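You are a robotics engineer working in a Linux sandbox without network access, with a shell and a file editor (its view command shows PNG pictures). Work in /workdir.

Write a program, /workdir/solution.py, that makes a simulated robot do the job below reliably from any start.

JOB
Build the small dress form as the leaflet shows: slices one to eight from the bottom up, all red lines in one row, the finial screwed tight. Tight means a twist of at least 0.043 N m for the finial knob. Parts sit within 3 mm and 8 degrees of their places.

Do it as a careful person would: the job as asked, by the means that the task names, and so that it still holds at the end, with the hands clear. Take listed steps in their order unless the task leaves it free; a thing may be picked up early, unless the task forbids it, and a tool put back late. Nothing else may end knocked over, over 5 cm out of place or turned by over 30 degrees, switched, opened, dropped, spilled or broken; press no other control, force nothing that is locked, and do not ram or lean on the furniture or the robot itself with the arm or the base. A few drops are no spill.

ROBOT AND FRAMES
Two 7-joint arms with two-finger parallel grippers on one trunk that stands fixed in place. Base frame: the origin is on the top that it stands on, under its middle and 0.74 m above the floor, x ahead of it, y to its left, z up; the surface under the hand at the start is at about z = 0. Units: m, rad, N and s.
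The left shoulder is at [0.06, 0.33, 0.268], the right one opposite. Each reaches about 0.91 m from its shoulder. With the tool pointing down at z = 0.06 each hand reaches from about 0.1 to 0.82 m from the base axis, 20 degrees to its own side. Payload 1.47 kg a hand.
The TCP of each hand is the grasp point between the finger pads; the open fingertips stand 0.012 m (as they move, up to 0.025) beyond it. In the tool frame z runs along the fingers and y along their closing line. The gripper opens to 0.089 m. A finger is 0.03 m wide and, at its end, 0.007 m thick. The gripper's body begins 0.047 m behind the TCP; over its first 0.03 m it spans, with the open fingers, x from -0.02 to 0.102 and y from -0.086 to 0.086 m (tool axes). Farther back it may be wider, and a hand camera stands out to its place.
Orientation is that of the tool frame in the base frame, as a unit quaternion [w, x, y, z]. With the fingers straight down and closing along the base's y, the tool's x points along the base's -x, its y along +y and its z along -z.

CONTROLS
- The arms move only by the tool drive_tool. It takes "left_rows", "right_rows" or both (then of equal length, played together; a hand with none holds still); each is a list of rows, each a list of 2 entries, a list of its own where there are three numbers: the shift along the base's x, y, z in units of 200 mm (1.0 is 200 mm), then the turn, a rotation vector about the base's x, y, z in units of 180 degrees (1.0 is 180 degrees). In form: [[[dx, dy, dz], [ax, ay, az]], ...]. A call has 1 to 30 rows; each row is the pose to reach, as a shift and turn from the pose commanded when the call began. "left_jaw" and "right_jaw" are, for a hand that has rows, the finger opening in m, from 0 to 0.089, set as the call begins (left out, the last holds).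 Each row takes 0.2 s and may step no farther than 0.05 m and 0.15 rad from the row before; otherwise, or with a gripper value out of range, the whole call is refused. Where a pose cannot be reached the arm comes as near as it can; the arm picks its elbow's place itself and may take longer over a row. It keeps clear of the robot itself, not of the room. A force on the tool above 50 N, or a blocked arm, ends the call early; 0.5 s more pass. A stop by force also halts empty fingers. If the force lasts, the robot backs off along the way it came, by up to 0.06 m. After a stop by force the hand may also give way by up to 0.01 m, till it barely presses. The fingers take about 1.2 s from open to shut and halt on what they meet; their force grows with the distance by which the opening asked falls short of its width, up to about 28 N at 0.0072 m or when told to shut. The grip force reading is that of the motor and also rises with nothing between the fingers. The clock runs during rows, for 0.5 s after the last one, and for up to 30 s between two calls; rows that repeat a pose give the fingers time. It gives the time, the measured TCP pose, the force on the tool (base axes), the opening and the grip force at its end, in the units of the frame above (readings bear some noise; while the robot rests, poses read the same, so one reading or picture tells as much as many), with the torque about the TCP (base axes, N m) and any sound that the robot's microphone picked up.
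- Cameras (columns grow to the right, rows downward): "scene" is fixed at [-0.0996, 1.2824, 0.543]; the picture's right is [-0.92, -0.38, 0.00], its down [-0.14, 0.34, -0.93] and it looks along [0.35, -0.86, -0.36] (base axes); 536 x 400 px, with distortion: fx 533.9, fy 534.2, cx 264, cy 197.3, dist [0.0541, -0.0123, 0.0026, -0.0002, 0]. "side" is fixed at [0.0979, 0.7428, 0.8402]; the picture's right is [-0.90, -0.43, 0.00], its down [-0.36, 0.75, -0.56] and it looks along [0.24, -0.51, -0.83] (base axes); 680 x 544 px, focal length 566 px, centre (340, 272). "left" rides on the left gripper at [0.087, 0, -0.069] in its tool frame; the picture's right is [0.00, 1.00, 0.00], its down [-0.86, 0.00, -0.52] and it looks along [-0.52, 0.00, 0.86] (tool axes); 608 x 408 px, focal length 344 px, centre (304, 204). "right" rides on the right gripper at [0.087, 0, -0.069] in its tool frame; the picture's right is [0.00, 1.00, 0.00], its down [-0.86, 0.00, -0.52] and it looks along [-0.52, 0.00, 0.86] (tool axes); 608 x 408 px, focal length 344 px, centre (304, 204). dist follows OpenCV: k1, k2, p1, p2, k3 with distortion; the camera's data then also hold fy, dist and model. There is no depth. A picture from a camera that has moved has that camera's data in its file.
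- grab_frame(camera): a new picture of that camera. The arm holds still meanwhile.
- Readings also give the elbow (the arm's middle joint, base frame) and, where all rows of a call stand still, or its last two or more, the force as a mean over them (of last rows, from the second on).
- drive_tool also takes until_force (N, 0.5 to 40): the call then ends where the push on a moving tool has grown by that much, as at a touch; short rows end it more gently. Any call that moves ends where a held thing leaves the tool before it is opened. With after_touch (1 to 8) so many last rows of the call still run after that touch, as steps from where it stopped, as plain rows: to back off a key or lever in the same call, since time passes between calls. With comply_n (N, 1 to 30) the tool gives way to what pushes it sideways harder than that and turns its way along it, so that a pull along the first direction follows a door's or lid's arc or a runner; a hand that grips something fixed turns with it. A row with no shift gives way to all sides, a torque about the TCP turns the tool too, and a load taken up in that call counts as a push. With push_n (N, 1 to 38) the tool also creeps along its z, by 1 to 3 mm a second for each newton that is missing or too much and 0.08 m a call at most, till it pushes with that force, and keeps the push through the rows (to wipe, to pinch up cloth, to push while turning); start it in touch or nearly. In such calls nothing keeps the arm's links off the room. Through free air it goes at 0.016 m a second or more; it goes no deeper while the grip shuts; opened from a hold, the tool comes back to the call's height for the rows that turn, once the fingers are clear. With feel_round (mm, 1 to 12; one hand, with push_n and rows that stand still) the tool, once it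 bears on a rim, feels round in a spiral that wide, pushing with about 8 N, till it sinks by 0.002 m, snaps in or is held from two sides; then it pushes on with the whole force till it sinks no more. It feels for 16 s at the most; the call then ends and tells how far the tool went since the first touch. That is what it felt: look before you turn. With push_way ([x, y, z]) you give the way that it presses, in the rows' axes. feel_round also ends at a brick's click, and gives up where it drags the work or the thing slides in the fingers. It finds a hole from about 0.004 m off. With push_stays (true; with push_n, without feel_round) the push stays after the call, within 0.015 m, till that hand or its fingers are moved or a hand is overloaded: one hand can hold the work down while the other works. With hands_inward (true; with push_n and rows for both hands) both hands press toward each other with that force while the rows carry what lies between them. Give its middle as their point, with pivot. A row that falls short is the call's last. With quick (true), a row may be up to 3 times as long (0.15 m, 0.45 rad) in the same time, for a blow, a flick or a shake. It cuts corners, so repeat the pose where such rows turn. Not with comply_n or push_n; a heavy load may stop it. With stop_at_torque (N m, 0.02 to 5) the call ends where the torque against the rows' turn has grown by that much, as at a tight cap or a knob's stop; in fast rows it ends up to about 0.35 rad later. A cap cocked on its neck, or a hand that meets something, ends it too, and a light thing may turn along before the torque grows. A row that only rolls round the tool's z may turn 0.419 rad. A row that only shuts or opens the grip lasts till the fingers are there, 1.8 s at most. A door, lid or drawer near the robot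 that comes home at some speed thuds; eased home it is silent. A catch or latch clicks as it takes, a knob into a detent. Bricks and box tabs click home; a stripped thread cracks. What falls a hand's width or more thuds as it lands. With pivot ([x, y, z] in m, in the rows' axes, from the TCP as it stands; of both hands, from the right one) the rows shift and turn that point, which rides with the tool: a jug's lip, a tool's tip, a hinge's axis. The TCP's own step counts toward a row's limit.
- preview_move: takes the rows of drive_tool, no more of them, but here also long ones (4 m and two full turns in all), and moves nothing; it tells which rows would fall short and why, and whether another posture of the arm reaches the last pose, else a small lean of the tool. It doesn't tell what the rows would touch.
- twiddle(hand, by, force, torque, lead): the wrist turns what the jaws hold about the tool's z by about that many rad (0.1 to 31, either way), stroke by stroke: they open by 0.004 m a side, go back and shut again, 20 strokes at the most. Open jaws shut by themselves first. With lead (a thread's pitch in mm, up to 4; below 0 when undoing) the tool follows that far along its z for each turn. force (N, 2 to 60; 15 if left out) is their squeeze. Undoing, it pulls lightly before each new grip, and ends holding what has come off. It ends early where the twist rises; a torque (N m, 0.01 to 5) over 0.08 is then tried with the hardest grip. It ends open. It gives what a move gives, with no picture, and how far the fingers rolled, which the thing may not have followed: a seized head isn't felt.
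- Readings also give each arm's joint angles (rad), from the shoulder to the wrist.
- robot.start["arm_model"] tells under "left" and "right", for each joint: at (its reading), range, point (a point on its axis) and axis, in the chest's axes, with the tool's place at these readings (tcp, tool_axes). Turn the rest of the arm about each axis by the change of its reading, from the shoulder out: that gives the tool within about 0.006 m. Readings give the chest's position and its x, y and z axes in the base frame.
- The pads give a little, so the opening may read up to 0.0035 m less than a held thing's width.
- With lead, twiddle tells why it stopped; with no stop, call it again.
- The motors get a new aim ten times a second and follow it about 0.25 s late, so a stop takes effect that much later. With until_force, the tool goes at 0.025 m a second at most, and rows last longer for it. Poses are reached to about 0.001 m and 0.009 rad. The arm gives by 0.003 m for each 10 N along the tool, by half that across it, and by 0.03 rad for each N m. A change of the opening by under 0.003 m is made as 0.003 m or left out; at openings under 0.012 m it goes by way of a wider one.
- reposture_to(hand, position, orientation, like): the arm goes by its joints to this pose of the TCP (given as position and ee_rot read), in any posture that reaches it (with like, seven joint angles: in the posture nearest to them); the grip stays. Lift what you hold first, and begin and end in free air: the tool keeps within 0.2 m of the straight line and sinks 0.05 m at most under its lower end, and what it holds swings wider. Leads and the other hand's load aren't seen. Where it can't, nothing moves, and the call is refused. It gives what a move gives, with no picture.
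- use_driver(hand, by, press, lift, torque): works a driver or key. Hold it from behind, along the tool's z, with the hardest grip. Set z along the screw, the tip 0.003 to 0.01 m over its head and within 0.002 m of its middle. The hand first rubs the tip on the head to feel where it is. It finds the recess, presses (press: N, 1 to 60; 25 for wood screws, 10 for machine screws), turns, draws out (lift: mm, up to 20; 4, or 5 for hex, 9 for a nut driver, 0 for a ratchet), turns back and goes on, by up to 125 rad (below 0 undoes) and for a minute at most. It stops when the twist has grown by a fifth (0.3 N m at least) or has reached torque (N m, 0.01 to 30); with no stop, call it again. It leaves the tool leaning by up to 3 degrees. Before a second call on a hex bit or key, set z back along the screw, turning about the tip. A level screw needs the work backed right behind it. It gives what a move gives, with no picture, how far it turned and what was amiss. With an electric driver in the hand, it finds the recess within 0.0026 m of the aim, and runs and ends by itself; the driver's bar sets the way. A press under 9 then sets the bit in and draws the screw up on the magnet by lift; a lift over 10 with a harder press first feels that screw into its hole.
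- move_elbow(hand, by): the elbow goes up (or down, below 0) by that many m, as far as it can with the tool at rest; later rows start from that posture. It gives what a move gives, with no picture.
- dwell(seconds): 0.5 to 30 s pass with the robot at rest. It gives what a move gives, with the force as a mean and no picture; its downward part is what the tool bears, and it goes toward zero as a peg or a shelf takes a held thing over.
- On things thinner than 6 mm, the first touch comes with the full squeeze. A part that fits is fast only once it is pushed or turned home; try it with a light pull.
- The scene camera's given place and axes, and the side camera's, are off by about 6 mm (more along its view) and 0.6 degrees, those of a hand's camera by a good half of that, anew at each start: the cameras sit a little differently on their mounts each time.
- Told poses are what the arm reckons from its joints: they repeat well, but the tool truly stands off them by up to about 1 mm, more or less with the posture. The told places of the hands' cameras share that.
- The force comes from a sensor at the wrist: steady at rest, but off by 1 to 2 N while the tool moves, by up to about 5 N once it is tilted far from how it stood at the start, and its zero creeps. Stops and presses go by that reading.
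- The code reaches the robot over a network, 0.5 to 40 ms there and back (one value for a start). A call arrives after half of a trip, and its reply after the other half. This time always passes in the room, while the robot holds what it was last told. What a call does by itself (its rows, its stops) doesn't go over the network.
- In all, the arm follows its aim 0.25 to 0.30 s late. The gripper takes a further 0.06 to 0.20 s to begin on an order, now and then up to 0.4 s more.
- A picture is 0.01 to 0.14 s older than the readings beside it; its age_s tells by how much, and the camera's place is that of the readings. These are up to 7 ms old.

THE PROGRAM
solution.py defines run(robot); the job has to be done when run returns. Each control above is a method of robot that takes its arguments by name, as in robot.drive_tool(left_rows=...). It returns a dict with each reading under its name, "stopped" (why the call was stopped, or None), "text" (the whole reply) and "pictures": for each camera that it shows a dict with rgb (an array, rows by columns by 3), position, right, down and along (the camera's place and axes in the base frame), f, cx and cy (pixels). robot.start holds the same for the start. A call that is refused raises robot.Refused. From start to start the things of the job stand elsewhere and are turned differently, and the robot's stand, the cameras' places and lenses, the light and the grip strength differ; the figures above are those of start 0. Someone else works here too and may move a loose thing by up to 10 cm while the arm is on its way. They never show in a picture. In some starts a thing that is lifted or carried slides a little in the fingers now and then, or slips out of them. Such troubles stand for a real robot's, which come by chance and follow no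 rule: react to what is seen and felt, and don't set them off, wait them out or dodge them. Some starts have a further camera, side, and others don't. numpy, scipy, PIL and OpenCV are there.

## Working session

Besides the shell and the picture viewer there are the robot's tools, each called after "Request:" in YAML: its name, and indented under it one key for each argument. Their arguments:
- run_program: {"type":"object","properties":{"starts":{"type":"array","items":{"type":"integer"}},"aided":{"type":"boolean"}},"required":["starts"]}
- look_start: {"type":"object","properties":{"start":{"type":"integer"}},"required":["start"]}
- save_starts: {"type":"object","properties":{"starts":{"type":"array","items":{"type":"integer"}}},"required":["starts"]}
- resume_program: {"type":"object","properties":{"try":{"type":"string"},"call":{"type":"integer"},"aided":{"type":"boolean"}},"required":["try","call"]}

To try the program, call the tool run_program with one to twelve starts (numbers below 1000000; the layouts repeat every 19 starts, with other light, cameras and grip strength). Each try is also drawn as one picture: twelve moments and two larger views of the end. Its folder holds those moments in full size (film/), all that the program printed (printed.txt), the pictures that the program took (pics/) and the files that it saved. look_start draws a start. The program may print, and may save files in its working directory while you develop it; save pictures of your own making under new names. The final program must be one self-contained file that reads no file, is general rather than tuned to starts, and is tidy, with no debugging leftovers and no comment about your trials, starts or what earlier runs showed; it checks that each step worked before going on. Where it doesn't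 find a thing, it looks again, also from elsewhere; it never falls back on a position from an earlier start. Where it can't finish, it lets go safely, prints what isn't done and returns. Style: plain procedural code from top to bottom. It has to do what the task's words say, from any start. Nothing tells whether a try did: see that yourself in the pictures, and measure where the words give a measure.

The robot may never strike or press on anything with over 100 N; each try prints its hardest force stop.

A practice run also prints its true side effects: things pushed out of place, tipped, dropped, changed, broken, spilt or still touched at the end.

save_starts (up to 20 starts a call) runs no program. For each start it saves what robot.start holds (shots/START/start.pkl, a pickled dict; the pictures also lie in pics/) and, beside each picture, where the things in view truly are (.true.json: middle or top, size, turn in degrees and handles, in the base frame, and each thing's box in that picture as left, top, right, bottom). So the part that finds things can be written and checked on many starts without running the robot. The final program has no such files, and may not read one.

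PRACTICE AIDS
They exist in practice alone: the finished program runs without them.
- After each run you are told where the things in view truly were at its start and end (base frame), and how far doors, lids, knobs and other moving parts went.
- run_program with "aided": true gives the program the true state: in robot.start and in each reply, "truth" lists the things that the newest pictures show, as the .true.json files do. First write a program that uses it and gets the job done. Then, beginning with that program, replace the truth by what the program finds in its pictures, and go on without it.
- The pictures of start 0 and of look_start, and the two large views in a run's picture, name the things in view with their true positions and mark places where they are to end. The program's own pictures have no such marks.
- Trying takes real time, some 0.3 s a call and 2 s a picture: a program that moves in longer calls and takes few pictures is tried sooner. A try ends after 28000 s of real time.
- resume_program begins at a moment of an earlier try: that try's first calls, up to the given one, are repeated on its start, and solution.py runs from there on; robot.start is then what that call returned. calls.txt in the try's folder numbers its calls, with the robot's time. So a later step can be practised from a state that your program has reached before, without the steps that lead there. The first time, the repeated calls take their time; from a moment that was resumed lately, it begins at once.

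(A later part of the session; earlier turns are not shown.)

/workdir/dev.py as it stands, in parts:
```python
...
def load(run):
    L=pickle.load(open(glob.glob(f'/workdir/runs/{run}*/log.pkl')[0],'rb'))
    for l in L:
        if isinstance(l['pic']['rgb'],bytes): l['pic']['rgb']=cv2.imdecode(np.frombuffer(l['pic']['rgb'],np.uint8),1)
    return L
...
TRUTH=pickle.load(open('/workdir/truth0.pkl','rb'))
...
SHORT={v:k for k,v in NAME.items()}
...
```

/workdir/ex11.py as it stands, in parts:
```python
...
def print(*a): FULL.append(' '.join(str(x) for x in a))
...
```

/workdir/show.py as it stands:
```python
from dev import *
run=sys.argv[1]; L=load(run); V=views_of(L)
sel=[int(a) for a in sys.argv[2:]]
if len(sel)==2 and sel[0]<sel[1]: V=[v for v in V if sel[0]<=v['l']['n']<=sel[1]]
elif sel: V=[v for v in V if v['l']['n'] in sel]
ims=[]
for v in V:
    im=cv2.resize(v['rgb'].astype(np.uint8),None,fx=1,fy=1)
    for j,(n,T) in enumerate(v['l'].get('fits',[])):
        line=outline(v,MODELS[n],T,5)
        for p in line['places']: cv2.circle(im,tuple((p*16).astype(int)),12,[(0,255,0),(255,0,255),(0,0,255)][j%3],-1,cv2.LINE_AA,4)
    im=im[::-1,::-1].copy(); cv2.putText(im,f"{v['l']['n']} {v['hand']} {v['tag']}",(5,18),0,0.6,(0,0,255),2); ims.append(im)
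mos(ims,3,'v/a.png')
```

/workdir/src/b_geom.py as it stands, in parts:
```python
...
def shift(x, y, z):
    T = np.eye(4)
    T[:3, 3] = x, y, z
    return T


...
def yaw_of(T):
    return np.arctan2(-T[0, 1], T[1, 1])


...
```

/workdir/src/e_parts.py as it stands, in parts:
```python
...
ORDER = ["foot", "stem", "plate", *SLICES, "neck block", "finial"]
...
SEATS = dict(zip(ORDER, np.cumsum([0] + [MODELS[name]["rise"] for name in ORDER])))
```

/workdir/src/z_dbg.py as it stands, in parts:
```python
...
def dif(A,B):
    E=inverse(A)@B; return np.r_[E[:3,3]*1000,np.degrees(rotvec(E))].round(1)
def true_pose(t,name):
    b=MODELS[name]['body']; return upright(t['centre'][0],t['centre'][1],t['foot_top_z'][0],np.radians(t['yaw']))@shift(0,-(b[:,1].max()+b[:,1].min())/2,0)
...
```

```bash
cd /workdir && grep -n "neck" runs/015_start8/full.txt | head -3; awk '/slice 8 is on/{f=1} f' runs/015_start8/full.txt | grep -v "travel\|the force on the tool changed\|park" | cut -c1-150 | awk '/lower/{printf "%s ", $NF; next} {print}' | head -120
```

```text
246:#246 t329 plan_grip neck block -> (left,([-0.007 0.000 0.030 y180 t0],0.0256,.),True)
248:   measure neck block [-0.9 -0.5  0.5  0.  -0.  -0. ] edge 0.62 truth [ -0.1   0.7  -0.9  -0.   -0.  -28. ]
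249:   measure neck block [ 0.1 -0.   0.4  0.  -0.  -0. ] edge 0.65 truth [ -0.    0.6  -0.5  -0.   -0.  -28. ]
slice 8 is on
#246 t329 look_for  -> True
#246 t329 plan_grip neck block -> (left,([-0.007 0.000 0.030 y180 t0],0.0256,.),True)
   measure neck block [-0.9 -0.5  0.5  0.  -0.  -0. ] edge 0.62 truth [ -0.1   0.7  -0.9  -0.   -0.  -28. ]
   measure neck block [ 0.1 -0.   0.4  0.  -0.  -0. ] edge 0.65 truth [ -0.    0.6  -0.5  -0.   -0.  -28. ]
#255 t340 pick left neck block -> [0.007 -0.001 0.030 y-180 t0]
   measure slice 8 [-0.2 -0.3 -0.9 -0.   0.  -0.8] edge 0.65 truth [-0.4  0.4  0.1 -0.   0.  -0. ]
#258 t344 aim_on_top neck block -> [0.363 -0.035 0.202 y-110 t0]
0.0072 0.0071 0.0069 0.0069 0.0071 0.0071 0.0070 0.0072 0.0068 #285 t381 press_home left neck block -> False
   measure slice 8 [ 0.8 -0.1  0.   0.  -0.  -0.3] edge 0.58 truth [ 1.  -0.3  1.   0.  -0.   0.5]
#288 t383 aim_on_top neck block -> [0.363 -0.035 0.202 y-110 t0]
0.0069 0.0072 0.0072 0.0073 0.0072 0.0070 0.0071 0.0072 0.0071 #315 t419 press_home left neck block -> False
   measure slice 8 [ 0.9  0.3 -0.1  0.  -0.  -0.5] edge 0.57 truth [ 1.1  0.1  0.9  0.  -0.   0.2]
#319 t424 aim_on_top neck block -> [0.363 -0.036 0.202 y-110 t0]
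0.0068 0.0070 0.0072 0.0073 0.0072 0.0072 0.0074 0.0073 0.0073 #346 t460 press_home left neck block -> False
   measure slice 8 [ 1.1  0.6 -0.6  0.  -0.  -0.4] edge 0.58 truth [ 0.7 -0.9  0.4  0.  -0.   0.3]
#350 t464 aim_on_top neck block -> [0.363 -0.036 0.202 y-110 t0]
0.0072 0.0072 0.0071 0.0072 0.0072 0.0071 0.0072 0.0073 0.0072 #377 t500 press_home left neck block -> False
#378 t502 set_on left neck block -> False
0.0060 #384 t512 put_down left neck block -> [0.467 0.157 0.000 y-150 t0]
#385 t512 look_for  -> True
#385 t512 plan_grip neck block -> (left,([0.006 -0.004 0.030 y-30 t0],0.0256,.),True)
   measure neck block [ 0.3 -0.4  1.9  0.  -0.  -0. ] edge 0.63 truth [ -0.2  -0.1  -1.1   0.   -0.  -29. ]
   measure neck block [-0.  -0.   0.5  0.   0.   0. ] edge 0.62 truth [ -0.3  -0.   -0.6   0.   -0.  -29. ]
#394 t524 pick left neck block -> [0.007 -0.000 0.031 y-30 t0]
   measure slice 8 [ 0.4  1.7 -0.  -0.   0.  -0.5] edge 0.58 truth [ 0.   0.2  1.  -0.   0.   0.2]
#397 t528 aim_on_top neck block -> [0.364 -0.036 0.202 y-110 t0]
0.0069 0.0070 0.0072 0.0071 0.0070 0.0072 0.0071 0.0071 0.0069 #424 t565 press_home left neck block -> False
   measure slice 8 [ 1.2  1.4 -0.8  0.   0.  -0.5] edge 0.64 truth [ 0.8 -0.1  0.2  0.   0.   0.3]
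#427 t567 aim_on_top neck block -> [0.364 -0.036 0.202 y-110 t0]
0.0074 0.0072 0.0075 0.0073 0.0072 0.0074 0.0073 0.0072 0.0073 #454 t604 press_home left neck block -> False
   measure slice 8 [ 1.5  1.7 -0.5  0.   0.  -0.4] edge 0.62 truth [ 0.1 -0.1  0.5  0.   0.   0.4]
#458 t608 aim_on_top neck block -> [0.364 -0.037 0.202 y-110 t0]
0.0074 0.0072 0.0073 0.0072 0.0071 0.0074 0.0072 0.0073 0.0071 #485 t644 press_home left neck block -> False
   measure slice 8 [ 1.9  1.5 -0.6  0.   0.  -0.2] edge 0.61 truth [ 0.6 -0.4  0.4  0.   0.  -0.5]
#489 t648 aim_on_top neck block -> [0.364 -0.037 0.202 y-110 t0]
0.0072 0.0074 0.0071 0.0071 0.0074 0.0070 0.0073 0.0072 0.0072 #516 t684 press_home left neck block -> False
#517 t685 set_on left neck block -> False
0.0058 #523 t697 put_down left neck block -> [0.467 0.157 0.000 y30 t0]
#524 t697 look_for  -> True
#524 t697 plan_grip neck block -> (left,([-0.006 0.003 0.030 y150 t0],0.0256,.),True)
   measure neck block [ 0.3  0.2  1.6 -0.  -0.  -0. ] edge 0.61 truth [  0.2   0.4  -1.4  -0.   -0.  -29. ]
   measure neck block [ 0.1 -0.   0.5 -0.  -0.   0. ] edge 0.62 truth [  0.3   0.4  -0.9  -0.   -0.  -29. ]
#533 t710 pick left neck block -> [0.007 -0.000 0.031 y150 t0]
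   measure slice 8 [ 1.8  2.3 -0.6  0.   0.  -0.3] edge 0.56 truth [ 0.4  0.5  0.4  0.   0.  -0.6]
#536 t713 aim_on_top neck block -> [0.365 -0.037 0.202 y-110 t0]
0.0065 0.0069 0.0070 0.0071 0.0068 0.0069 0.0070 0.0068 0.0069 #563 t750 press_home left neck block -> False
   measure slice 8 [ 1.6  2.1 -0.9  0.   0.  -0.1] edge 0.63 truth [ 0.3  0.2  0.1  0.   0.  -0.4]
#566 t752 aim_on_top neck block -> [0.364 -0.037 0.202 y-110 t0]
0.0074 0.0074 0.0072 0.0075 0.0073 0.0072 0.0072 0.0072 0.0074 #593 t788 press_home left neck block -> False
   measure slice 8 [ 2.   2.4 -0.7  0.   0.  -0.1] edge 0.64 truth [ 0.6  0.5  0.3  0.   0.  -0.3]
#597 t792 aim_on_top neck block -> [0.365 -0.037 0.202 y-110 t0]
0.0069 0.0072 0.0073 0.0073 0.0072 0.0072 0.0074 0.0074 0.0075 #624 t828 press_home left neck block -> False
   measure slice 8 [ 2.3  2.2 -0.4  0.   0.   0. ] edge 0.63 truth [ 0.   0.   0.6  0.   0.  -0.2]
#628 t832 aim_on_top neck block -> [0.364 -0.038 0.202 y-110 t0]
0.0071 0.0074 0.0073 0.0074 0.0072 0.0074 0.0073 0.0073 0.0073 #655 t868 press_home left neck block -> False
#656 t869 set_on left neck block -> False
0.0059 #662 t880 put_down left neck block -> [0.467 0.157 0.000 y-120 t0]
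#663 t880 look_for  -> True
#663 t880 plan_grip neck block -> (left,([0.004 -0.006 0.030 y-60 t0],0.0256,.),True)
   measure neck block [ 0.1  0.2  1.4  0.   0.  -0. ] edge 0.61 truth [  0.1  -0.3  -1.6   0.    0.  -29. ]
   measure neck block [-0.1  0.2  0.7  0.   0.   0. ] edge 0.65 truth [  0.1  -0.1  -0.9   0.    0.  -29. ]
#672 t892 pick left neck block -> [0.007 0.000 0.030 y-60 t0]
   measure slice 8 [ 2.2  2.6 -0.9  0.  -0.  -0.1] edge 0.58 truth [ 0.3 -0.5  0.1  0.  -0.  -0.3]
#675 t896 aim_on_top neck block -> [0.365 -0.038 0.202 y-110 t0]
0.0066 0.0069 0.0069 0.0068 0.0067 0.0069 0.0070 0.0070 0.0068 #702 t933 press_home left neck block -> False
   measure slice 8 [ 2.2  2.2 -0.6  0.  -0.   0. ] edge 0.58 truth [-0.1 -0.   0.4  0.  -0.  -0.3]
#705 t936 aim_on_top neck block -> [0.364 -0.038 0.202 y-110 t0]
-0.0011 #708 t942 press_home left neck block -> True
#708 t942 set_on left neck block -> True
   measure neck block [ 1.8  2.3 -0.8 -0.   0.   0. ] edge 0.69 truth [ 0.2 -0.2  0.2 -0.   0.  91.7]
#711 t944 is_seated neck block -> True
#711 t944 add_part neck block -> True
neck block is on
#711 t944 look_for  -> True
#712 t947 plan_grip finial -> (right,([-0.000 -0.007 0.030 y90 t0],0.0218,.),True)
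   measure finial [ 1.5 -2.  -0.1  0.  -0.  -0. ] edge 0.69 truth [  0.3   0.    1.5  -0.   -0.  -10. ]
   measure finial [-0.1 -0.1 -0.2  0.  -0.  -0. ] edge 0.65 truth [  0.2  -0.    1.3  -0.   -0.  -10. ]
#720 t958 pick right finial -> [-0.007 -0.000 0.031 y90 t0]
   measure neck block [ 1.4  2.7 -1.5  0.   0.  -0. ] edge 0.65 truth [-0.1 -0.5 -0.5 -0.   0.  91.7]
#723 t962 aim_on_top finial -> [0.365 -0.037 0.218 y-110 t0]
0.0055 #726 t968 press_home right finial -> True
#726 t968 set_on right finial -> True
   measure finial [ 1.1  1.7  3.2  0.   0.  -0. ] edge 0.65 truth [  0.6   1.4  -1.8  -0.    0.  139.7]
#729 t971 is_seated finial -> True
#729 t971 add_part finial -> True
finial is on
#730 t974 plan_steadying left -> (0.0214,[-0.006 -0.005 0.166 y-0 t90],0.0547,.)
#730 t974 plan_steadying right -> (0.0210,[0.006 -0.005 0.166 y180 t90],0.0547,.)
#733 t978 measure_torso left -> [0.364 -0.038 -0.000 y-111 t0]
#735 t984 steady left -> True
   measure finial [ 2.2  2.1  0.9 -0.   0.  -0. ] edge 0.65 truth [ -1.2  -0.1  -2.1  -0.    0.  139.7]
   ! 740 t1054 twiddle fingers rolled: 19.897|strokes: 7
   ! 741 t1114 twiddle fingers rolled: 15.882|strokes: 6
   ! 742 t1138 twiddle fingers rolled: 2.461|strokes: 3|stopped: the twist at the wrist rose to the torque asked for
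   measure finial [ 1.1  1.   0.1 -0.  -0.   0. ] edge 0.55 truth [  0.1  -0.8   0.1   0.   -0.  145.7]
#745 t1140 screw_down right -> True
#749 t1146 measure_torso left -> [0.364 -0.038 -0.000 y-111 t0]
#749 t1146 tighten  -> True
The dress form is built and its finial is tight.
```

```bash
cd /workdir && awk '/stem is on/{f=1} f' runs/015_start19/full.txt | grep -v "travel.*True\|the force on the tool changed\|park.*True\|look_for\|add_part" | cut -c1-170 | head -170
```

```text
stem is on
#93 t119 plan_grip plate -> (left,([-0.001 -0.002 0.041 y-90 t17],0.0316,.),False)
   measure plate [-0.4  1.6  0.8 -0.   0.   0.2] edge 0.69 truth [ 0.3  1.  -0.3 -0.  -0.  -0.1]
   measure plate [-0.1 -0.1  0.1 -0.1  0.  -0. ] edge 0.69 truth [ 0.2  1.  -0.1 -0.1  0.  -0.1]
#105 t133 pick left plate -> [0.013 0.001 0.038 y-90 t17]
#108 t140 lower left -> 0.0062
#110 t142 put_down left plate -> [0.220 0.322 0.000 y-90 t0]
#112 t145 plan_grip plate -> (left,([-0.001 -0.002 0.041 y-90 t17],0.0316,.),False)
   measure plate [-0.5  0.2  3.  -0.   0.   0.4] edge 0.68 truth [ 0.2  1.7  0.  -0.   0.  -0.6]
   measure plate [-0.  -0.   0.1 -0.1  0.  -0. ] edge 0.70 truth [ 0.2  1.6  0.1 -0.1  0.  -0.6]
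#124 t158 pick left plate -> [0.014 0.000 0.039 y-90 t17]
#127 t165 lower left -> 0.0057
#129 t167 put_down left plate -> [0.220 0.322 0.000 y-90 t0]
#131 t170 plan_grip plate -> (left,([-0.001 -0.002 0.041 y-90 t17],0.0316,.),False)
   measure plate [ 1.   0.3  2.6 -0.   0.  -0.1] edge 0.68 truth [ 0.7  0.7 -0.4 -0.   0.  -0.1]
   measure plate [-0.   0.1  0.2 -0.1  0.   0. ] edge 0.69 truth [ 0.7  0.8 -0.2 -0.1  0.  -0.1]
#145 t188 pick left plate -> [0.014 -0.000 0.039 y-90 t17]
#148 t194 lower left -> 0.0057
#150 t197 put_down left plate -> [0.220 0.322 0.000 y-90 t0]
#152 t200 plan_grip plate -> (left,([-0.001 -0.002 0.041 y-90 t17],0.0316,.),False)
   measure plate [ 0.7  1.1  2.8 -0.   0.   0.1] edge 0.70 truth [ 0.4  1.5 -0.2 -0.   0.   0.1]
   measure plate [-0.1 -0.2  0.  -0.1  0.  -0.1] edge 0.69 truth [ 0.3  1.3 -0.2 -0.1  0.   0.1]
#166 t214 pick left plate -> [0.014 0.001 0.039 y-90 t17]
#169 t221 lower left -> 0.0064
#171 t223 put_down left plate -> [0.285 0.381 0.000 y-90 t0]
#172 t223 plan_grip plate -> (left,([-0.001 0.000 0.038 y-90 t0],0.0316,.),True)
   measure plate [-0.5 -0.1  3.2 -0.   0.  -0.1] edge 0.69 truth [ 0.4  0.9  0.2 -0.   0.  -0.1]
   measure plate [-0.1 -0.   0.1 -0.   0.  -0. ] edge 0.69 truth [ 0.4  0.9  0.3 -0.1  0.  -0.1]
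#180 t232 pick left plate -> [-0.001 0.001 0.038 y-90 t0]
   measure stem [-0.7  0.6  0.7 -0.   0.  -1.2] edge 0.59 truth [  0.5  -0.5   0.7  -0.   -0.  179.8]
#182 t235 aim_on_top plate -> [0.338 0.162 0.046 y110 t0]
#185 t242 lower left -> 0.0002
#185 t242 press_home left plate -> True
#185 t242 set_on left plate -> True
   measure plate [-0.8  0.5  0.5  0.   0.  -0.1] edge 0.72 truth [-0.9  0.5  0.5  0.   0.  -0.1]
#188 t244 is_seated plate -> True
plate is on
#189 t247 plan_grip slice 1 -> (right,([-0.001 0.000 0.044 y-90 t0],0.0316,.),True)
   measure slice 1 [-0.8 -0.1  0.5  0.   0.   0.2] edge 0.73 truth [ 0.1  0.4 -0.7  0.   0.   0.6]
   measure slice 1 [ 0.1 -0.1  0.2  0.   0.  -0. ] edge 0.66 truth [ 0.2  0.3 -0.5  0.   0.   0.6]
#197 t258 pick right slice 1 -> [0.000 0.001 0.044 y-90 t0]
   measure plate [0.6 0.4 0.4 0.  0.  0.2] edge 0.69 truth [0.5 0.4 0.4 0.  0.  0.3]
#200 t264 aim_on_top slice 1 -> [0.338 0.162 0.058 y110 t0]
#203 t270 lower right -> -0.0011
#203 t270 press_home right slice 1 -> True
#203 t270 set_on right slice 1 -> True
   measure slice 1 [ 0.9  0.1 -0.8  0.1 -0.  -0.4] edge 0.61 truth [ 0.5  0.  -0.8  0.1 -0.   0.7]
#206 t272 is_seated slice 1 -> True
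slice 1 is on
#207 t276 plan_grip slice 2 -> (left,([-0.001 0.000 0.044 y-90 t0],0.0316,.),True)
   measure slice 2 [ 0.4 -0.1  0.4 -0.  -0.  -0.3] edge 0.68 truth [ 0.8  1.1  0.3 -0.   0.  -0.3]
   measure slice 2 [-0.  -0.1 -0.1  0.   0.   0. ] edge 0.62 truth [ 0.8  1.   0.2 -0.   0.  -0.2]
#215 t285 pick left slice 2 -> [-0.000 0.001 0.044 y-90 t0]
   measure slice 1 [-0.1  1.2  0.2  0.  -0.  -0.8] edge 0.64 truth [-0.5  1.   0.2  0.  -0.   0.2]
#217 t288 aim_on_top slice 2 -> [0.337 0.162 0.076 y110 t0]
#220 t295 lower left -> -0.0005
#220 t295 press_home left slice 2 -> True
#220 t295 set_on left slice 2 -> True
   measure slice 2 [-0.5  0.2 -0.6  0.   0.   0.2] edge 0.56 truth [-1.   0.1 -0.6  0.   0.  -0.7]
#223 t298 is_seated slice 2 -> True
slice 2 is on
#224 t300 plan_grip slice 3 -> (right,([-0.001 0.000 0.044 y-90 t0],0.0316,.),True)
   measure slice 3 [-0.3 -0.1  1.2  0.   0.   0.2] edge 0.65 truth [-0.4  0.5 -0.1  0.   0.   0.8]
   measure slice 3 [ 0.1 -0.  -0.   0.  -0.  -0.1] edge 0.60 truth [-0.4  0.5 -0.1  0.1 -0.   0.8]
#232 t310 pick right slice 3 -> [0.000 0.001 0.043 y-90 t0]
   measure slice 2 [ 0.6  0.1 -1.1  0.  -0.   0.6] edge 0.64 truth [ 0.2 -0.1 -1.1  0.  -0.  -0.3]
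#235 t314 aim_on_top slice 3 -> [0.338 0.162 0.094 y110 t0]
#238 t321 lower right -> -0.0007
#238 t321 press_home right slice 3 -> True
#238 t321 set_on right slice 3 -> True
   measure slice 3 [ 0.2 -0.3 -0.7  0.   0.  -0.3] edge 0.51 truth [ 0.1  0.  -0.7  0.   0.  -0.3]
#241 t323 is_seated slice 3 -> True
slice 3 is on
#242 t327 plan_grip slice 4 -> (left,([-0.001 -0.000 0.044 y90 t0],0.0316,.),True)
   measure slice 4 [10.  -9.4 -0.1  0.   0.   0. ] edge 0.09 truth [-50.4  24.6  -0.4   0.    0.    0.1]
#246 t331 pick left slice 4 -> None
#248 t332 plan_grip slice 4 -> (left,([-0.001 -0.000 0.044 y90 t0],0.0316,.),True)
   measure slice 4 [-0.2 -0.   0.2  0.  -0.  -0. ] edge 0.70 truth [-0.3 -1.7  0.   0.  -0.  -0.4]
   measure slice 4 [ 0.1 -0.  -0.  -0.  -0.   0. ] edge 0.66 truth [-0.3 -1.8 -0.   0.  -0.  -0.4]
#256 t342 pick left slice 4 -> [-0.001 -0.000 0.044 y90 t0]
   measure slice 3 [-1.1 -0.6 -0.2 -0.  -0.  -0.6] edge 0.52 truth [-1.2 -0.2 -0.2 -0.  -0.  -0.6]
#259 t345 aim_on_top slice 4 -> [0.338 0.162 0.112 y110 t0]
#262 t351 lower left -> -0.0001
#262 t351 press_home left slice 4 -> True
#262 t351 set_on left slice 4 -> True
   measure slice 4 [-0.1 -1.1 -0.1 -0.  -0.  -0.5] edge 0.57 truth [-0.5 -0.4 -0.1 -0.  -0.  -0.4]
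#265 t354 is_seated slice 4 -> True
slice 4 is on
#266 t357 plan_grip slice 5 -> (right,([-0.001 -0.000 0.044 y90 t0],0.0316,.),True)
   measure slice 5 [-0.3  0.1  0.  -0.   0.   0.1] edge 0.67 truth [-0.1 -0.5 -0.8 -0.   0.   0. ]
   measure slice 5 [ 0.1 -0.1  0.3 -0.   0.  -0.1] edge 0.56 truth [ 0.  -0.6 -0.4 -0.   0.  -0. ]
   ! 274 t366 drive_tool stopped in row 5 (right hand): the held thing left the tool; the commanded pose is now the measured one
#274 t366 pick right slice 5 -> None
#276 t368 plan_grip slice 5 -> (right,([-0.001 -0.000 0.044 y90 t0],0.0316,.),True)
   measure slice 5 [ 0.1 -0.1 -0.  -0.  -0.  -0.2] edge 0.67 truth [-0.  -0.6 -0.7 -0.   0.  -0.1]
   measure slice 5 [-0.  -0.2  0.3 -0.  -0.   0.1] edge 0.57 truth [-0.1 -0.8 -0.4 -0.  -0.   0.1]
#284 t377 pick right slice 5 -> [0.000 -0.001 0.044 y90 t0]
   measure slice 4 [ 0.5 -1.5 -0.3 -0.   0.  -0.1] edge 0.52 truth [ 0.2 -0.8 -0.3 -0.   0.  -0. ]
#286 t380 aim_on_top slice 5 -> [0.339 0.163 0.130 y110 t0]
#289 t386 lower right -> -0.0008
#289 t386 press_home right slice 5 -> True
#289 t386 set_on right slice 5 -> True
   measure slice 5 [ 0.6 -1.5 -1.4 -0.  -0.  -0.1] edge 0.58 truth [ 0.3 -0.1 -1.4 -0.  -0.  -0. ]
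#292 t388 is_seated slice 5 -> True
slice 5 is on
#293 t390 plan_grip slice 6 -> (left,([-0.012 0.000 0.044 y-29 t0],0.0090,.),True)
   measure slice 6 [ 0.   1.3 -1.1  0.   0.  -0.3] edge 0.70 truth [-1.   1.2  0.7  0.   0.   0.2]
   measure slice 6 [ 0.  0. -0.  0.  0. -0.] edge 0.68 truth [-1.   1.2  0.7  0.   0.1  0.2]
#301 t401 pick left slice 6 -> [-0.011 0.006 0.044 y-29 t0]
   measure slice 5 [-0.4 -1.2 -1.3 -0.  -0.  -0. ] edge 0.61 truth [-0.6  0.1 -1.3 -0.  -0.   0. ]
#303 t404 aim_on_top slice 6 -> [0.339 0.162 0.148 y110 t0]
#306 t411 lower left -> -0.0003
#306 t411 press_home left slice 6 -> True
#306 t411 set_on left slice 6 -> True
   measure slice 6 [-1.6 -0.9 -0.3  0.   0.   0.5] edge 0.50 truth [-1.1  0.6 -0.3  0.   0.   0.5]
#309 t414 is_seated slice 6 -> True
slice 6 is on
#310 t417 plan_grip slice 7 -> (right,([-0.001 0.000 0.044 y-90 t0],0.0316,.),True)
   measure slice 7 [-0.6 -0.8  0.3 -0.  -0.   0.2] edge 0.70 truth [-0.2  1.  -0.7 -0.  -0.   0.7]
   measure slice 7 [ 0.1 -0.2  0.1 -0.  -0.  -0. ] edge 0.63 truth [-0.1  0.8 -0.6 -0.  -0.   0.7]
#318 t426 pick right slice 7 -> [0.000 0.001 0.044 y-90 t1]
   measure slice 6 [-0.4 -1.6 -1.1  0.  -0.   0.3] edge 0.59 truth [ 0.1 -0.2 -1.1  0.  -0.   0.4]
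#321 t432 aim_on_top slice 7 -> [0.339 0.162 0.166 y110 t0]
#324 t438 lower right -> -0.0008
#324 t438 press_home right slice 7 -> True
#324 t438 set_on right slice 7 -> True
   measure slice 7 [-0.7 -1.5 -1.5  0.  -0.  -1.6] edge 0.55 truth [ 0.5  0.3 -0.5  0.  -0.   0.4]
#327 t440 is_seated slice 7 -> True
slice 7 is on
#328 t444 plan_grip slice 8 -> (left,([-0.002 0.000 0.048 y180 t26],0.0080,.),False)
   measure slice 8 [ 1.4 -0.6 -0.8 -0.   0.   0.3] edge 0.69 truth [ 0.7  0.5 -0.7 -0.   0.  -0.2]
   measure slice 8 [-0.3 -0.  -0.1 -0.   0.   0. ] edge 0.67 truth [ 0.4  0.4 -0.7 -0.   0.  -0.1]
#338 t458 pick left slice 8 -> [-0.019 -0.001 0.044 y-180 t26]
#341 t466 lower left -> 0.0061
#343 t468 put_down left slice 8 -> [0.360 0.381 0.000 y-90 t0]
#344 t468 plan_grip slice 8 -> (left,([0.000 0.000 0.044 y-90 t0],0.0080,.),True)
   measure slice 8 [-0.6  1.5  2.9 -0.   0.   0.4] edge 0.73 truth [ 0.4  0.9 -0.1 -0.   0.   0.4]
   measure slice 8 [ 0.1  0.1  0.1 -0.   0.  -0.1] edge 0.72 truth [ 0.5  1.   0.  -0.   0.   0.3]
#353 t480 pick left slice 8 -> [0.000 0.000 0.044 y-90 t0]
   ! 354 t482 reposture_to stopped (left hand): the held thing left the tool; the commanded pose is now the measured one
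#354 t482 travel left -> False
#354 t482 set_on left slice 8 -> False
#357 t485 plan_grip slice 8 -> (left,([0.000 0.000 0.044 y-90 t0],0.0080,.),True)
   measure slice 8 [ 0.8 -0.2  0.2 -0.  -0.  -0.1] edge 0.71 truth [ 1.2  1.2 -0.  -0.   0.   0. ]
   measure slice 8 [ 0.   0.1  0.2 -0.   0.   0. ] edge 0.72 truth [ 1.3  1.4  0.1 -0.1  0.   0. ]
#365 t494 pick left slice 8 -> [-0.000 0.000 0.044 y-90 t0]
   measure slice 7 [-1.3 -0.4 -1.6  0.  -0.  -1.9] edge 0.61 truth [-0.1  1.3 -0.6  0.  -0.   0.1]
#368 t498 aim_on_top slice 8 -> [0.338 0.162 0.184 y110 t0]
#371 t504 lower left -> -0.0008
#371 t504 press_home left slice 8 -> True
#371 t504 set_on left slice 8 -> True
   measure slice 8 [-1.   0.1 -0.2  0.   0.  -0.6] edge 0.53 truth [-1.   1.7  0.8  0.   0.  -0.5]
#374 t508 is_seated slice 8 -> True
slice 8 is on
#374 t508 plan_grip neck block -> (left,([0.000 -0.000 0.030 y120 t0],0.0256,.),True)
   measure neck block [ 0.4 -1.3  1.1 -0.   0.  -0. ] edge 0.64 truth [ 0.8  0.6 -0.6 -0.  -0.  56. ]
   measure neck block [ 0.1 -0.1  0.  -0.   0.  -0. ] edge 0.63 truth [ 0.9  0.6 -0.5 -0.  -0.  56. ]
#383 t519 pick left neck block -> [-0.000 0.001 0.030 y120 t0]
   measure slice 8 [-1.1 -0.9 -0.4  0.   0.  -0.2] edge 0.56 truth [-1.1  0.6  0.6  0.   0.  -0.1]
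#386 t524 aim_on_top neck block -> [0.339 0.162 0.202 y110 t0]
#389 t530 lower left -> -0.0012
#389 t530 press_home left neck block -> True
#389 t530 set_on left neck block -> True
   measure neck block [-1.3 -1.2 -0.7  0.   0.  -0. ] edge 0.72 truth [  1.2  -1.    0.3  -0.    0.  178.1]
#392 t532 is_seated neck block -> True
neck block is on
#393 t534 plan_grip finial -> (right,([0.007 -0.000 0.030 y180 t0],0.0218,.),True)
   measure finial [-2.   2.6  2.7  0.  -0.  -0. ] edge 0.67 truth [ -0.3   0.5  -0.9   0.   -0.  119. ]
   measure finial [ 0.7  0.1  1.5  0.   0.  -0. ] edge 0.65 truth [ -0.8   1.    0.6   0.   -0.  119. ]
#401 t544 pick right finial -> [-0.007 0.001 0.030 y-180 t0]
```

```bash
cd /workdir && tail -22 runs/015_start19/full.txt | cut -c1-170; cat > yaws.py <<'EOF'
from t3 import *
L=load(sys.argv[1]); n0=int(sys.argv[2]); T={}
for l in L:
    tr={SHORT[t['name']]:true_pose(t,SHORT[t['name']]) for t in l['read'].get('truth',[]) if t['name'] in SHORT}; T.update(tr)
    if l['n']>=n0: print(l['n'],l['tag'][:14],' '.join('%s(%.0f,%.0f,%.0f)'%(n[:2]+n[-1],*dif(T['foot']@shift(0,0,SEATS[n]),tr[n])[[0,1,5]]) for n in ORDER if n in tr and np.linalg.norm((tr[n]-T['foot'])[:2,3])<0.02),'foot',T['foot'][:2,3].round(3).tolist(),round(np.degrees(yaw_of(T['foot']))))
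EOF
python3 yaws.py 015_start19 385; python3 show.py 015_start19 93 171
```

```text
#411 t560 travel right -> True
#411 t560 park right -> True
#411 t560 plan_steadying left -> (0.0212,[0.006 -0.005 0.166 y180 t90],0.0547,.)
#411 t560 plan_steadying right -> (0.0217,[-0.006 -0.005 0.166 y-0 t90],0.0547,.)
#413 t565 travel right -> True
#414 t565 measure_torso right -> [0.339 0.164 -0.000 y110 t0]
#416 t571 steady right -> True
#418 t575 travel left -> True
   measure finial [-1.1 -1.6  2.2 -0.  -0.   0. ] edge 0.63 truth [  1.1  -0.6  -0.8   0.   -0.  179.1]
   ! 421 t644 twiddle fingers rolled: 21.118|strokes: 7
   ! 422 t705 twiddle fingers rolled: 15.708|strokes: 6
   ! 423 t728 twiddle fingers rolled: 1.187|strokes: 3|stopped: the twist at the wrist rose to the torque asked for
   measure finial [-1.  -1.8  1.7 -0.   0.   0. ] edge 0.66 truth [   0.9   -1.1    1.7    0.     0.  -169.9]
#426 t730 screw_down left -> True
#427 t734 travel left -> True
#427 t734 park left -> True
#430 t737 measure_torso right -> [0.336 0.165 0.000 y107 t0]
#430 t737 tighten  -> True
#430 t737 park left -> True
#431 t739 travel right -> True
#431 t739 park right -> True
The dress form is built and its finial is tight.
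386 set_on left ne fot(0,0,0) stm(0,0,-180) ple(0,-0,-1) sl1(1,0,-1) sl2(0,-1,0) sl3(0,-0,0) sl4(0,-2,0) sl5(0,-1,0) sl6(-0,-2,-1) sl7(-0,-2,-1) sl8(0,-2,0) foot [0.338, 0.162] 110
392 add_part neck  fot(0,0,0) stm(0,0,-180) ple(0,-0,-1) sl1(1,0,-1) sl2(0,-1,0) sl3(0,-0,0) sl4(0,-2,0) sl5(0,-1,0) sl6(-0,-2,-1) sl7(-0,-2,-1) sl8(0,-2,0) nek(0,-2,-178) foot [0.338, 0.162] 110
396 pick right fin fot(0,0,0) stm(0,0,-180) ple(0,-0,-1) sl1(1,0,-1) sl2(0,-1,0) sl3(0,-0,0) sl4(0,-2,0) sl5(0,-1,0) sl6(-0,-2,-1) sl7(-0,-2,-1) sl8(0,-2,0) nek(0,-2,-178) foot [0.338, 0.162] 110
398 pick right fin fot(0,0,0) stm(0,0,-180) ple(0,-0,-1) sl1(1,0,-1) sl2(0,-1,0) sl3(0,-0,0) sl4(0,-2,0) sl5(0,-1,0) sl6(-0,-2,-1) sl7(-0,-2,-1) sl8(0,-2,0) nek(0,-2,-178) foot [0.338, 0.162] 110
404 set_on right f fot(0,0,0) stm(0,0,-180) ple(0,-0,-1) sl1(1,0,-1) sl2(0,-1,0) sl3(0,-0,0) sl4(0,-2,0) sl5(0,-1,0) sl6(-0,-2,-1) sl7(-0,-2,-1) sl8(0,-2,0) nek(0,-2,-178) foot [0.338, 0.162] 110
410 add_part finia fot(0,0,0) stm(0,0,-180) ple(0,-0,-1) sl1(1,0,-1) sl2(0,-1,0) sl3(0,-0,0) sl4(0,-2,0) sl5(0,-1,0) sl6(-0,-2,-1) sl7(-0,-2,-1) sl8(0,-2,0) nek(-1,-2,-178) fil(-1,-2,-179) foot [0.338, 0.162] 110
414 measure_torso  fot(0,0,0) stm(0,0,-180) ple(0,-0,-1) sl1(1,0,-1) sl2(0,-1,0) sl3(0,-0,0) sl4(0,-2,0) sl5(0,-1,0) sl6(-0,-2,-1) sl7(-0,-2,-1) sl8(0,-2,0) nek(-1,-2,-178) fil(-1,-2,-179) foot [0.338, 0.162] 110
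419 screw_down lef fot(0,0,0) stm(0,0,-180) ple(0,-0,-1) sl1(1,0,-1) sl2(0,-1,0) sl3(0,-0,0) sl4(0,-2,0) sl5(0,-1,0) sl6(-0,-2,-1) sl7(-0,-2,-1) sl8(-0,-3,0) nek(0,-2,-178) fil(0,-2,-179) foot [0.338, 0.162] 110
426 screw_down lef fot(0,0,0) stm(0,0,179) ple(0,-0,-2) sl1(1,0,-2) sl2(1,0,-1) sl3(1,0,-2) sl4(1,0,-3) sl5(1,-0,-4) sl6(0,-1,-4) sl7(0,-2,-6) sl8(-0,-3,-8) nek(-0,-3,170) fil(-0,-3,170) foot [0.338, 0.162] 110
430 measure_torso  fot(0,0,0) stm(0,0,179) ple(0,-0,-2) sl1(1,1,-2) sl2(1,1,-1) sl3(1,0,-2) sl4(1,1,-3) sl5(2,1,-4) sl6(1,1,-4) sl7(1,1,-6) sl8(1,0,-7) nek(0,1,171) fil(0,1,170) foot [0.338, 0.162] 110
```

View /workdir/v/a.png

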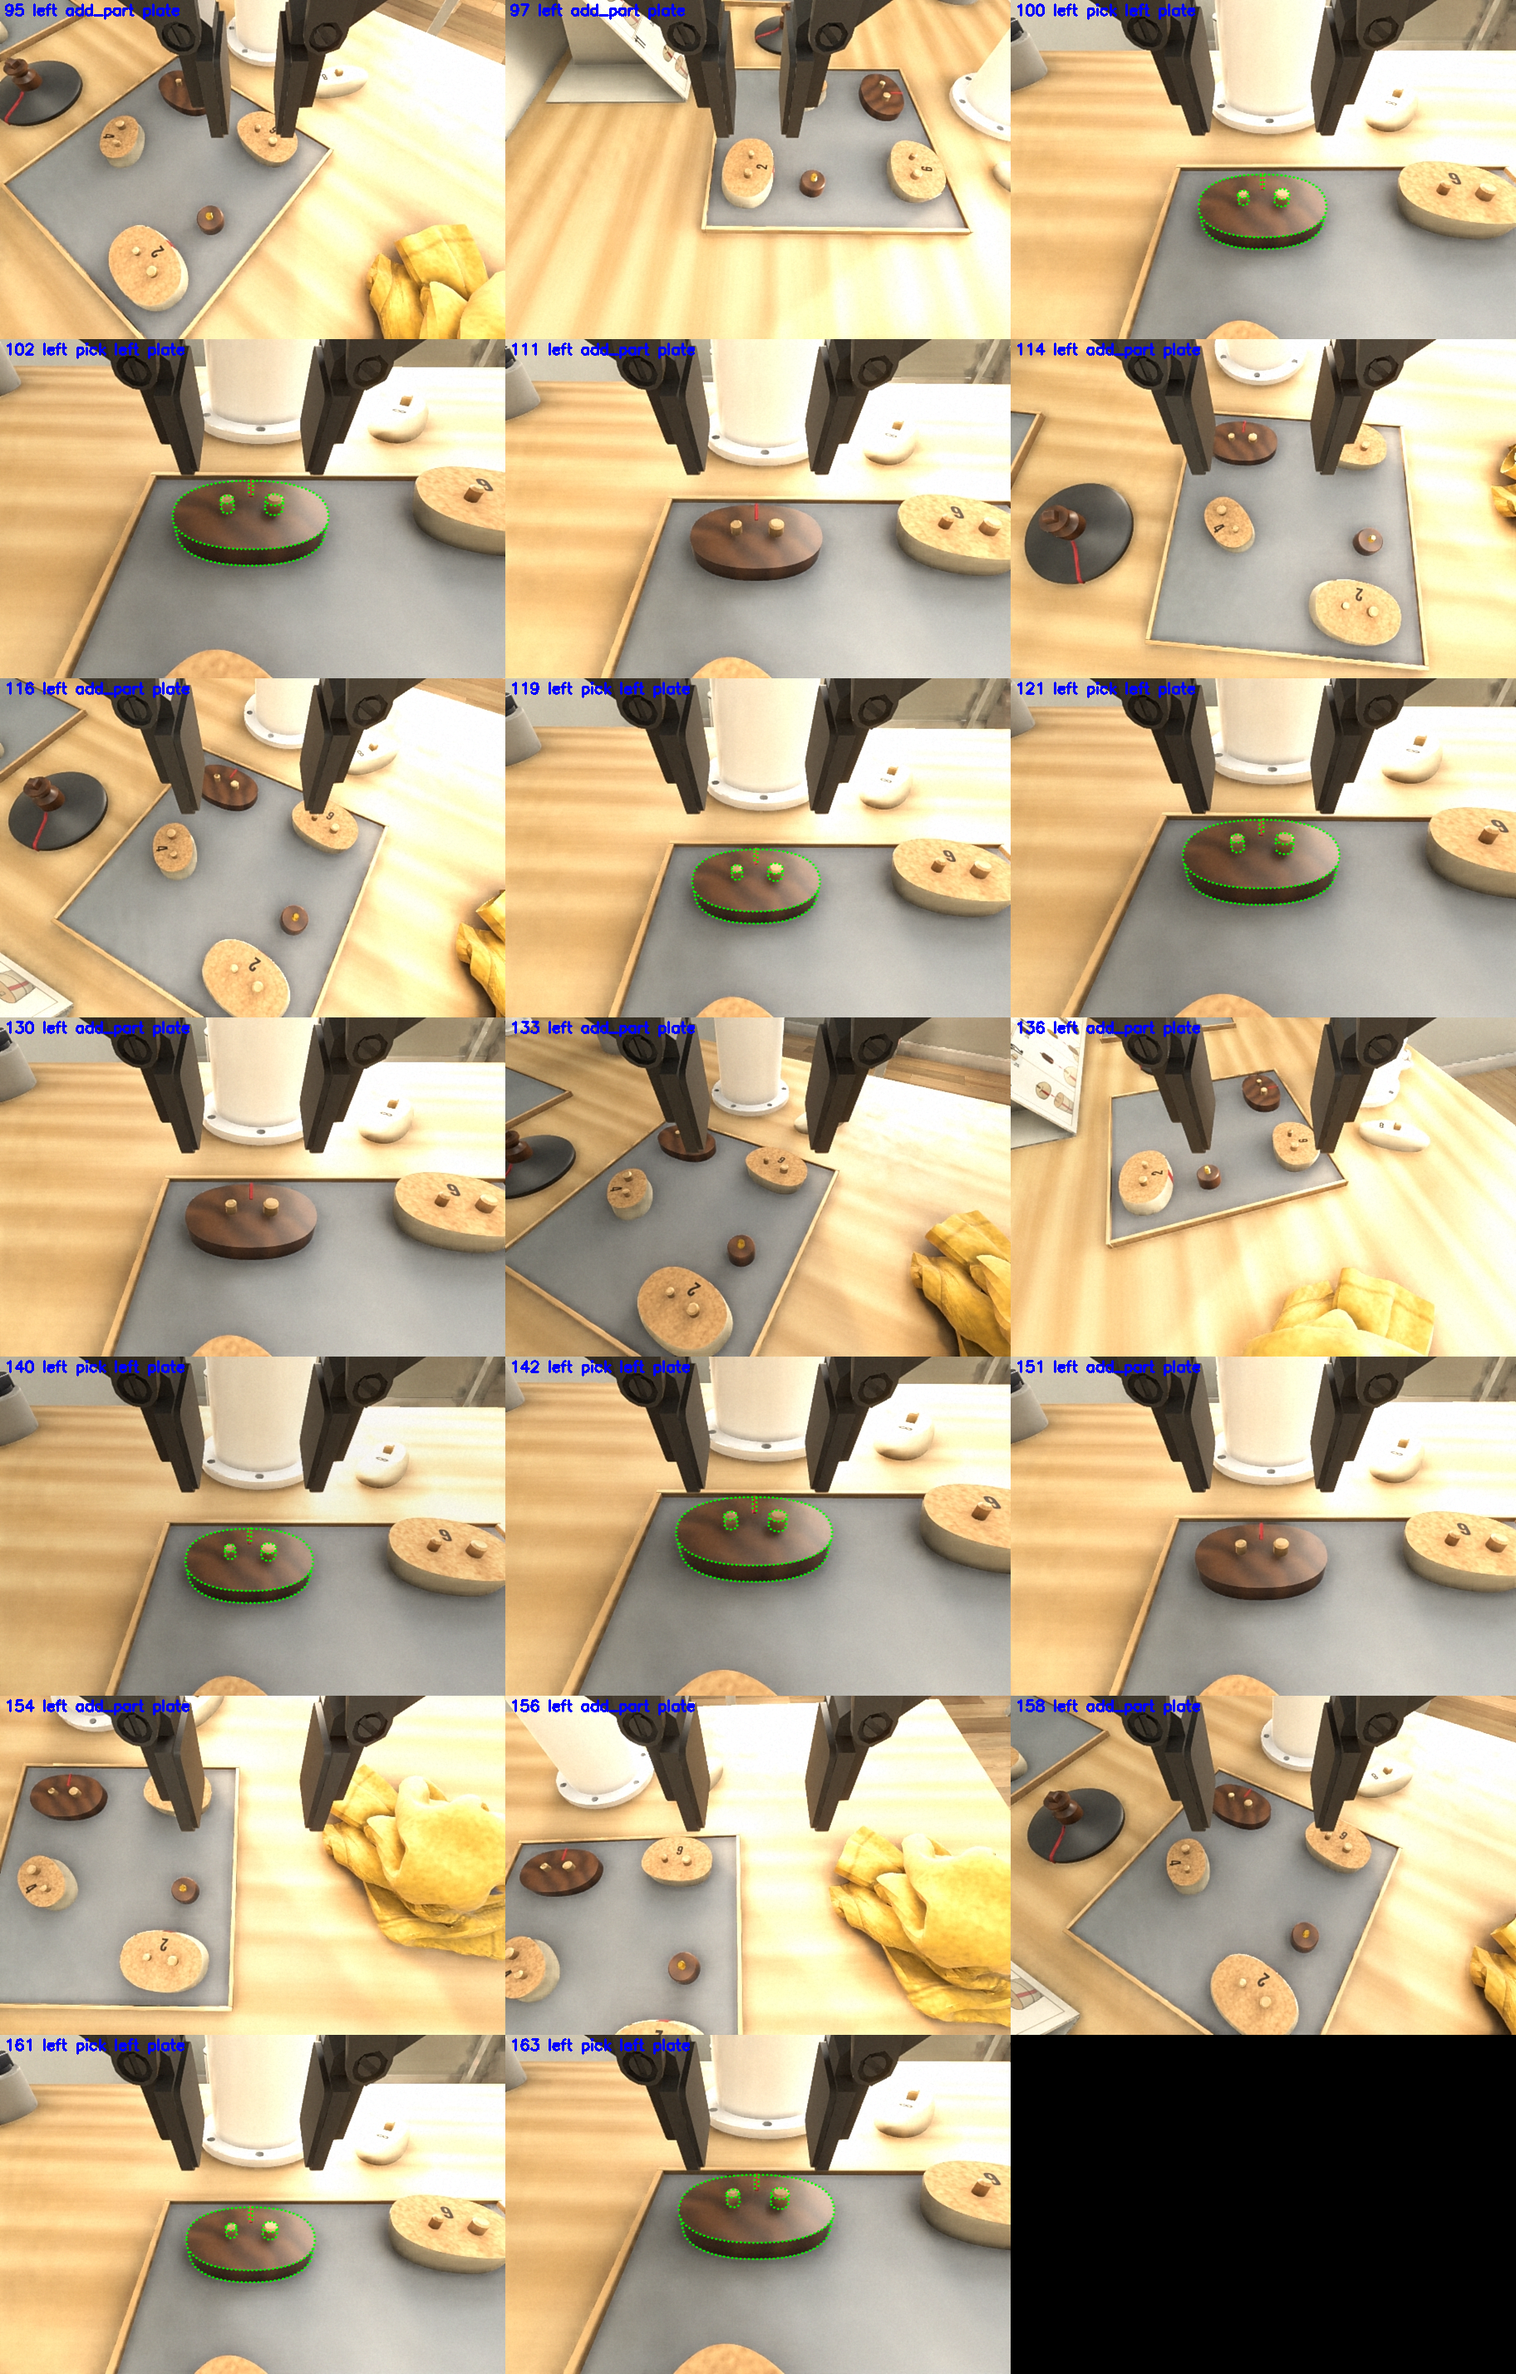

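```bash
cd /workdir; ls -ld --time-style=full-iso runs/015_*/film.png solution.py; python3 - <<'EOF'
from t3 import *
for s in range(19):
    TR={t['name']:t for t in TRUTH[s]} if isinstance(TRUTH[s],list) else TRUTH[s]
    f=TR['dress form foot']['centre']; lx=TR['dress form leaflet']['centre'][0]-0.105
    print(s,f[:2],'lx %.2f'%lx,[(k[:14],round(t['centre'][0]-lx,2),round(t['centre'][1]-f[1],2),t.get('size')) for k,t in TR.items() if k not in SHORT and 'tray' not in k and 'leaflet' not in k])
EOF
```

```text
-rw-r--r-- 1 agent agent 1460215 1970-01-01 00:00:00.000000000 +0000 runs/015_start19/film.png
-rw-r--r-- 1 agent agent 1379863 1970-01-01 00:00:00.000000000 +0000 runs/015_start8/film.png
-rw-r--r-- 1 agent agent   75530 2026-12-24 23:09:20.024765520 +0000 solution.py
0 [0.338, 0.162] lx 0.48 []
1 [0.283, -0.095] lx 0.51 []
2 [0.378, 0.207] lx 0.52 []
3 [0.245, 0.164] lx 0.47 []
4 [0.278, 0.213] lx 0.51 [('yellow t-shirt', -0.17, 0.54, None)]
5 [0.292, 0.007] lx 0.52 []
6 [0.227, 0.156] lx 0.47 []
7 [0.214, 0.01] lx 0.42 []
8 [0.364, -0.036] lx 0.53 []
9 [0.276, 0.216] lx 0.42 [('yellow t-shirt', -0.18, 0.54, None)]
10 [0.388, 0.009] lx 0.51 []
11 [0.33, 0.102] lx 0.51 []
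12 [0.351, 0.104] lx 0.51 []
13 [0.351, 0.014] lx 0.52 []
14 [0.254, 0.015] lx 0.42 []
15 [0.345, 0.114] lx 0.52 []
16 [0.316, 0.217] lx 0.51 []
17 [0.333, 0.169] lx 0.46 []
18 [0.363, -0.001] lx 0.53 []
```

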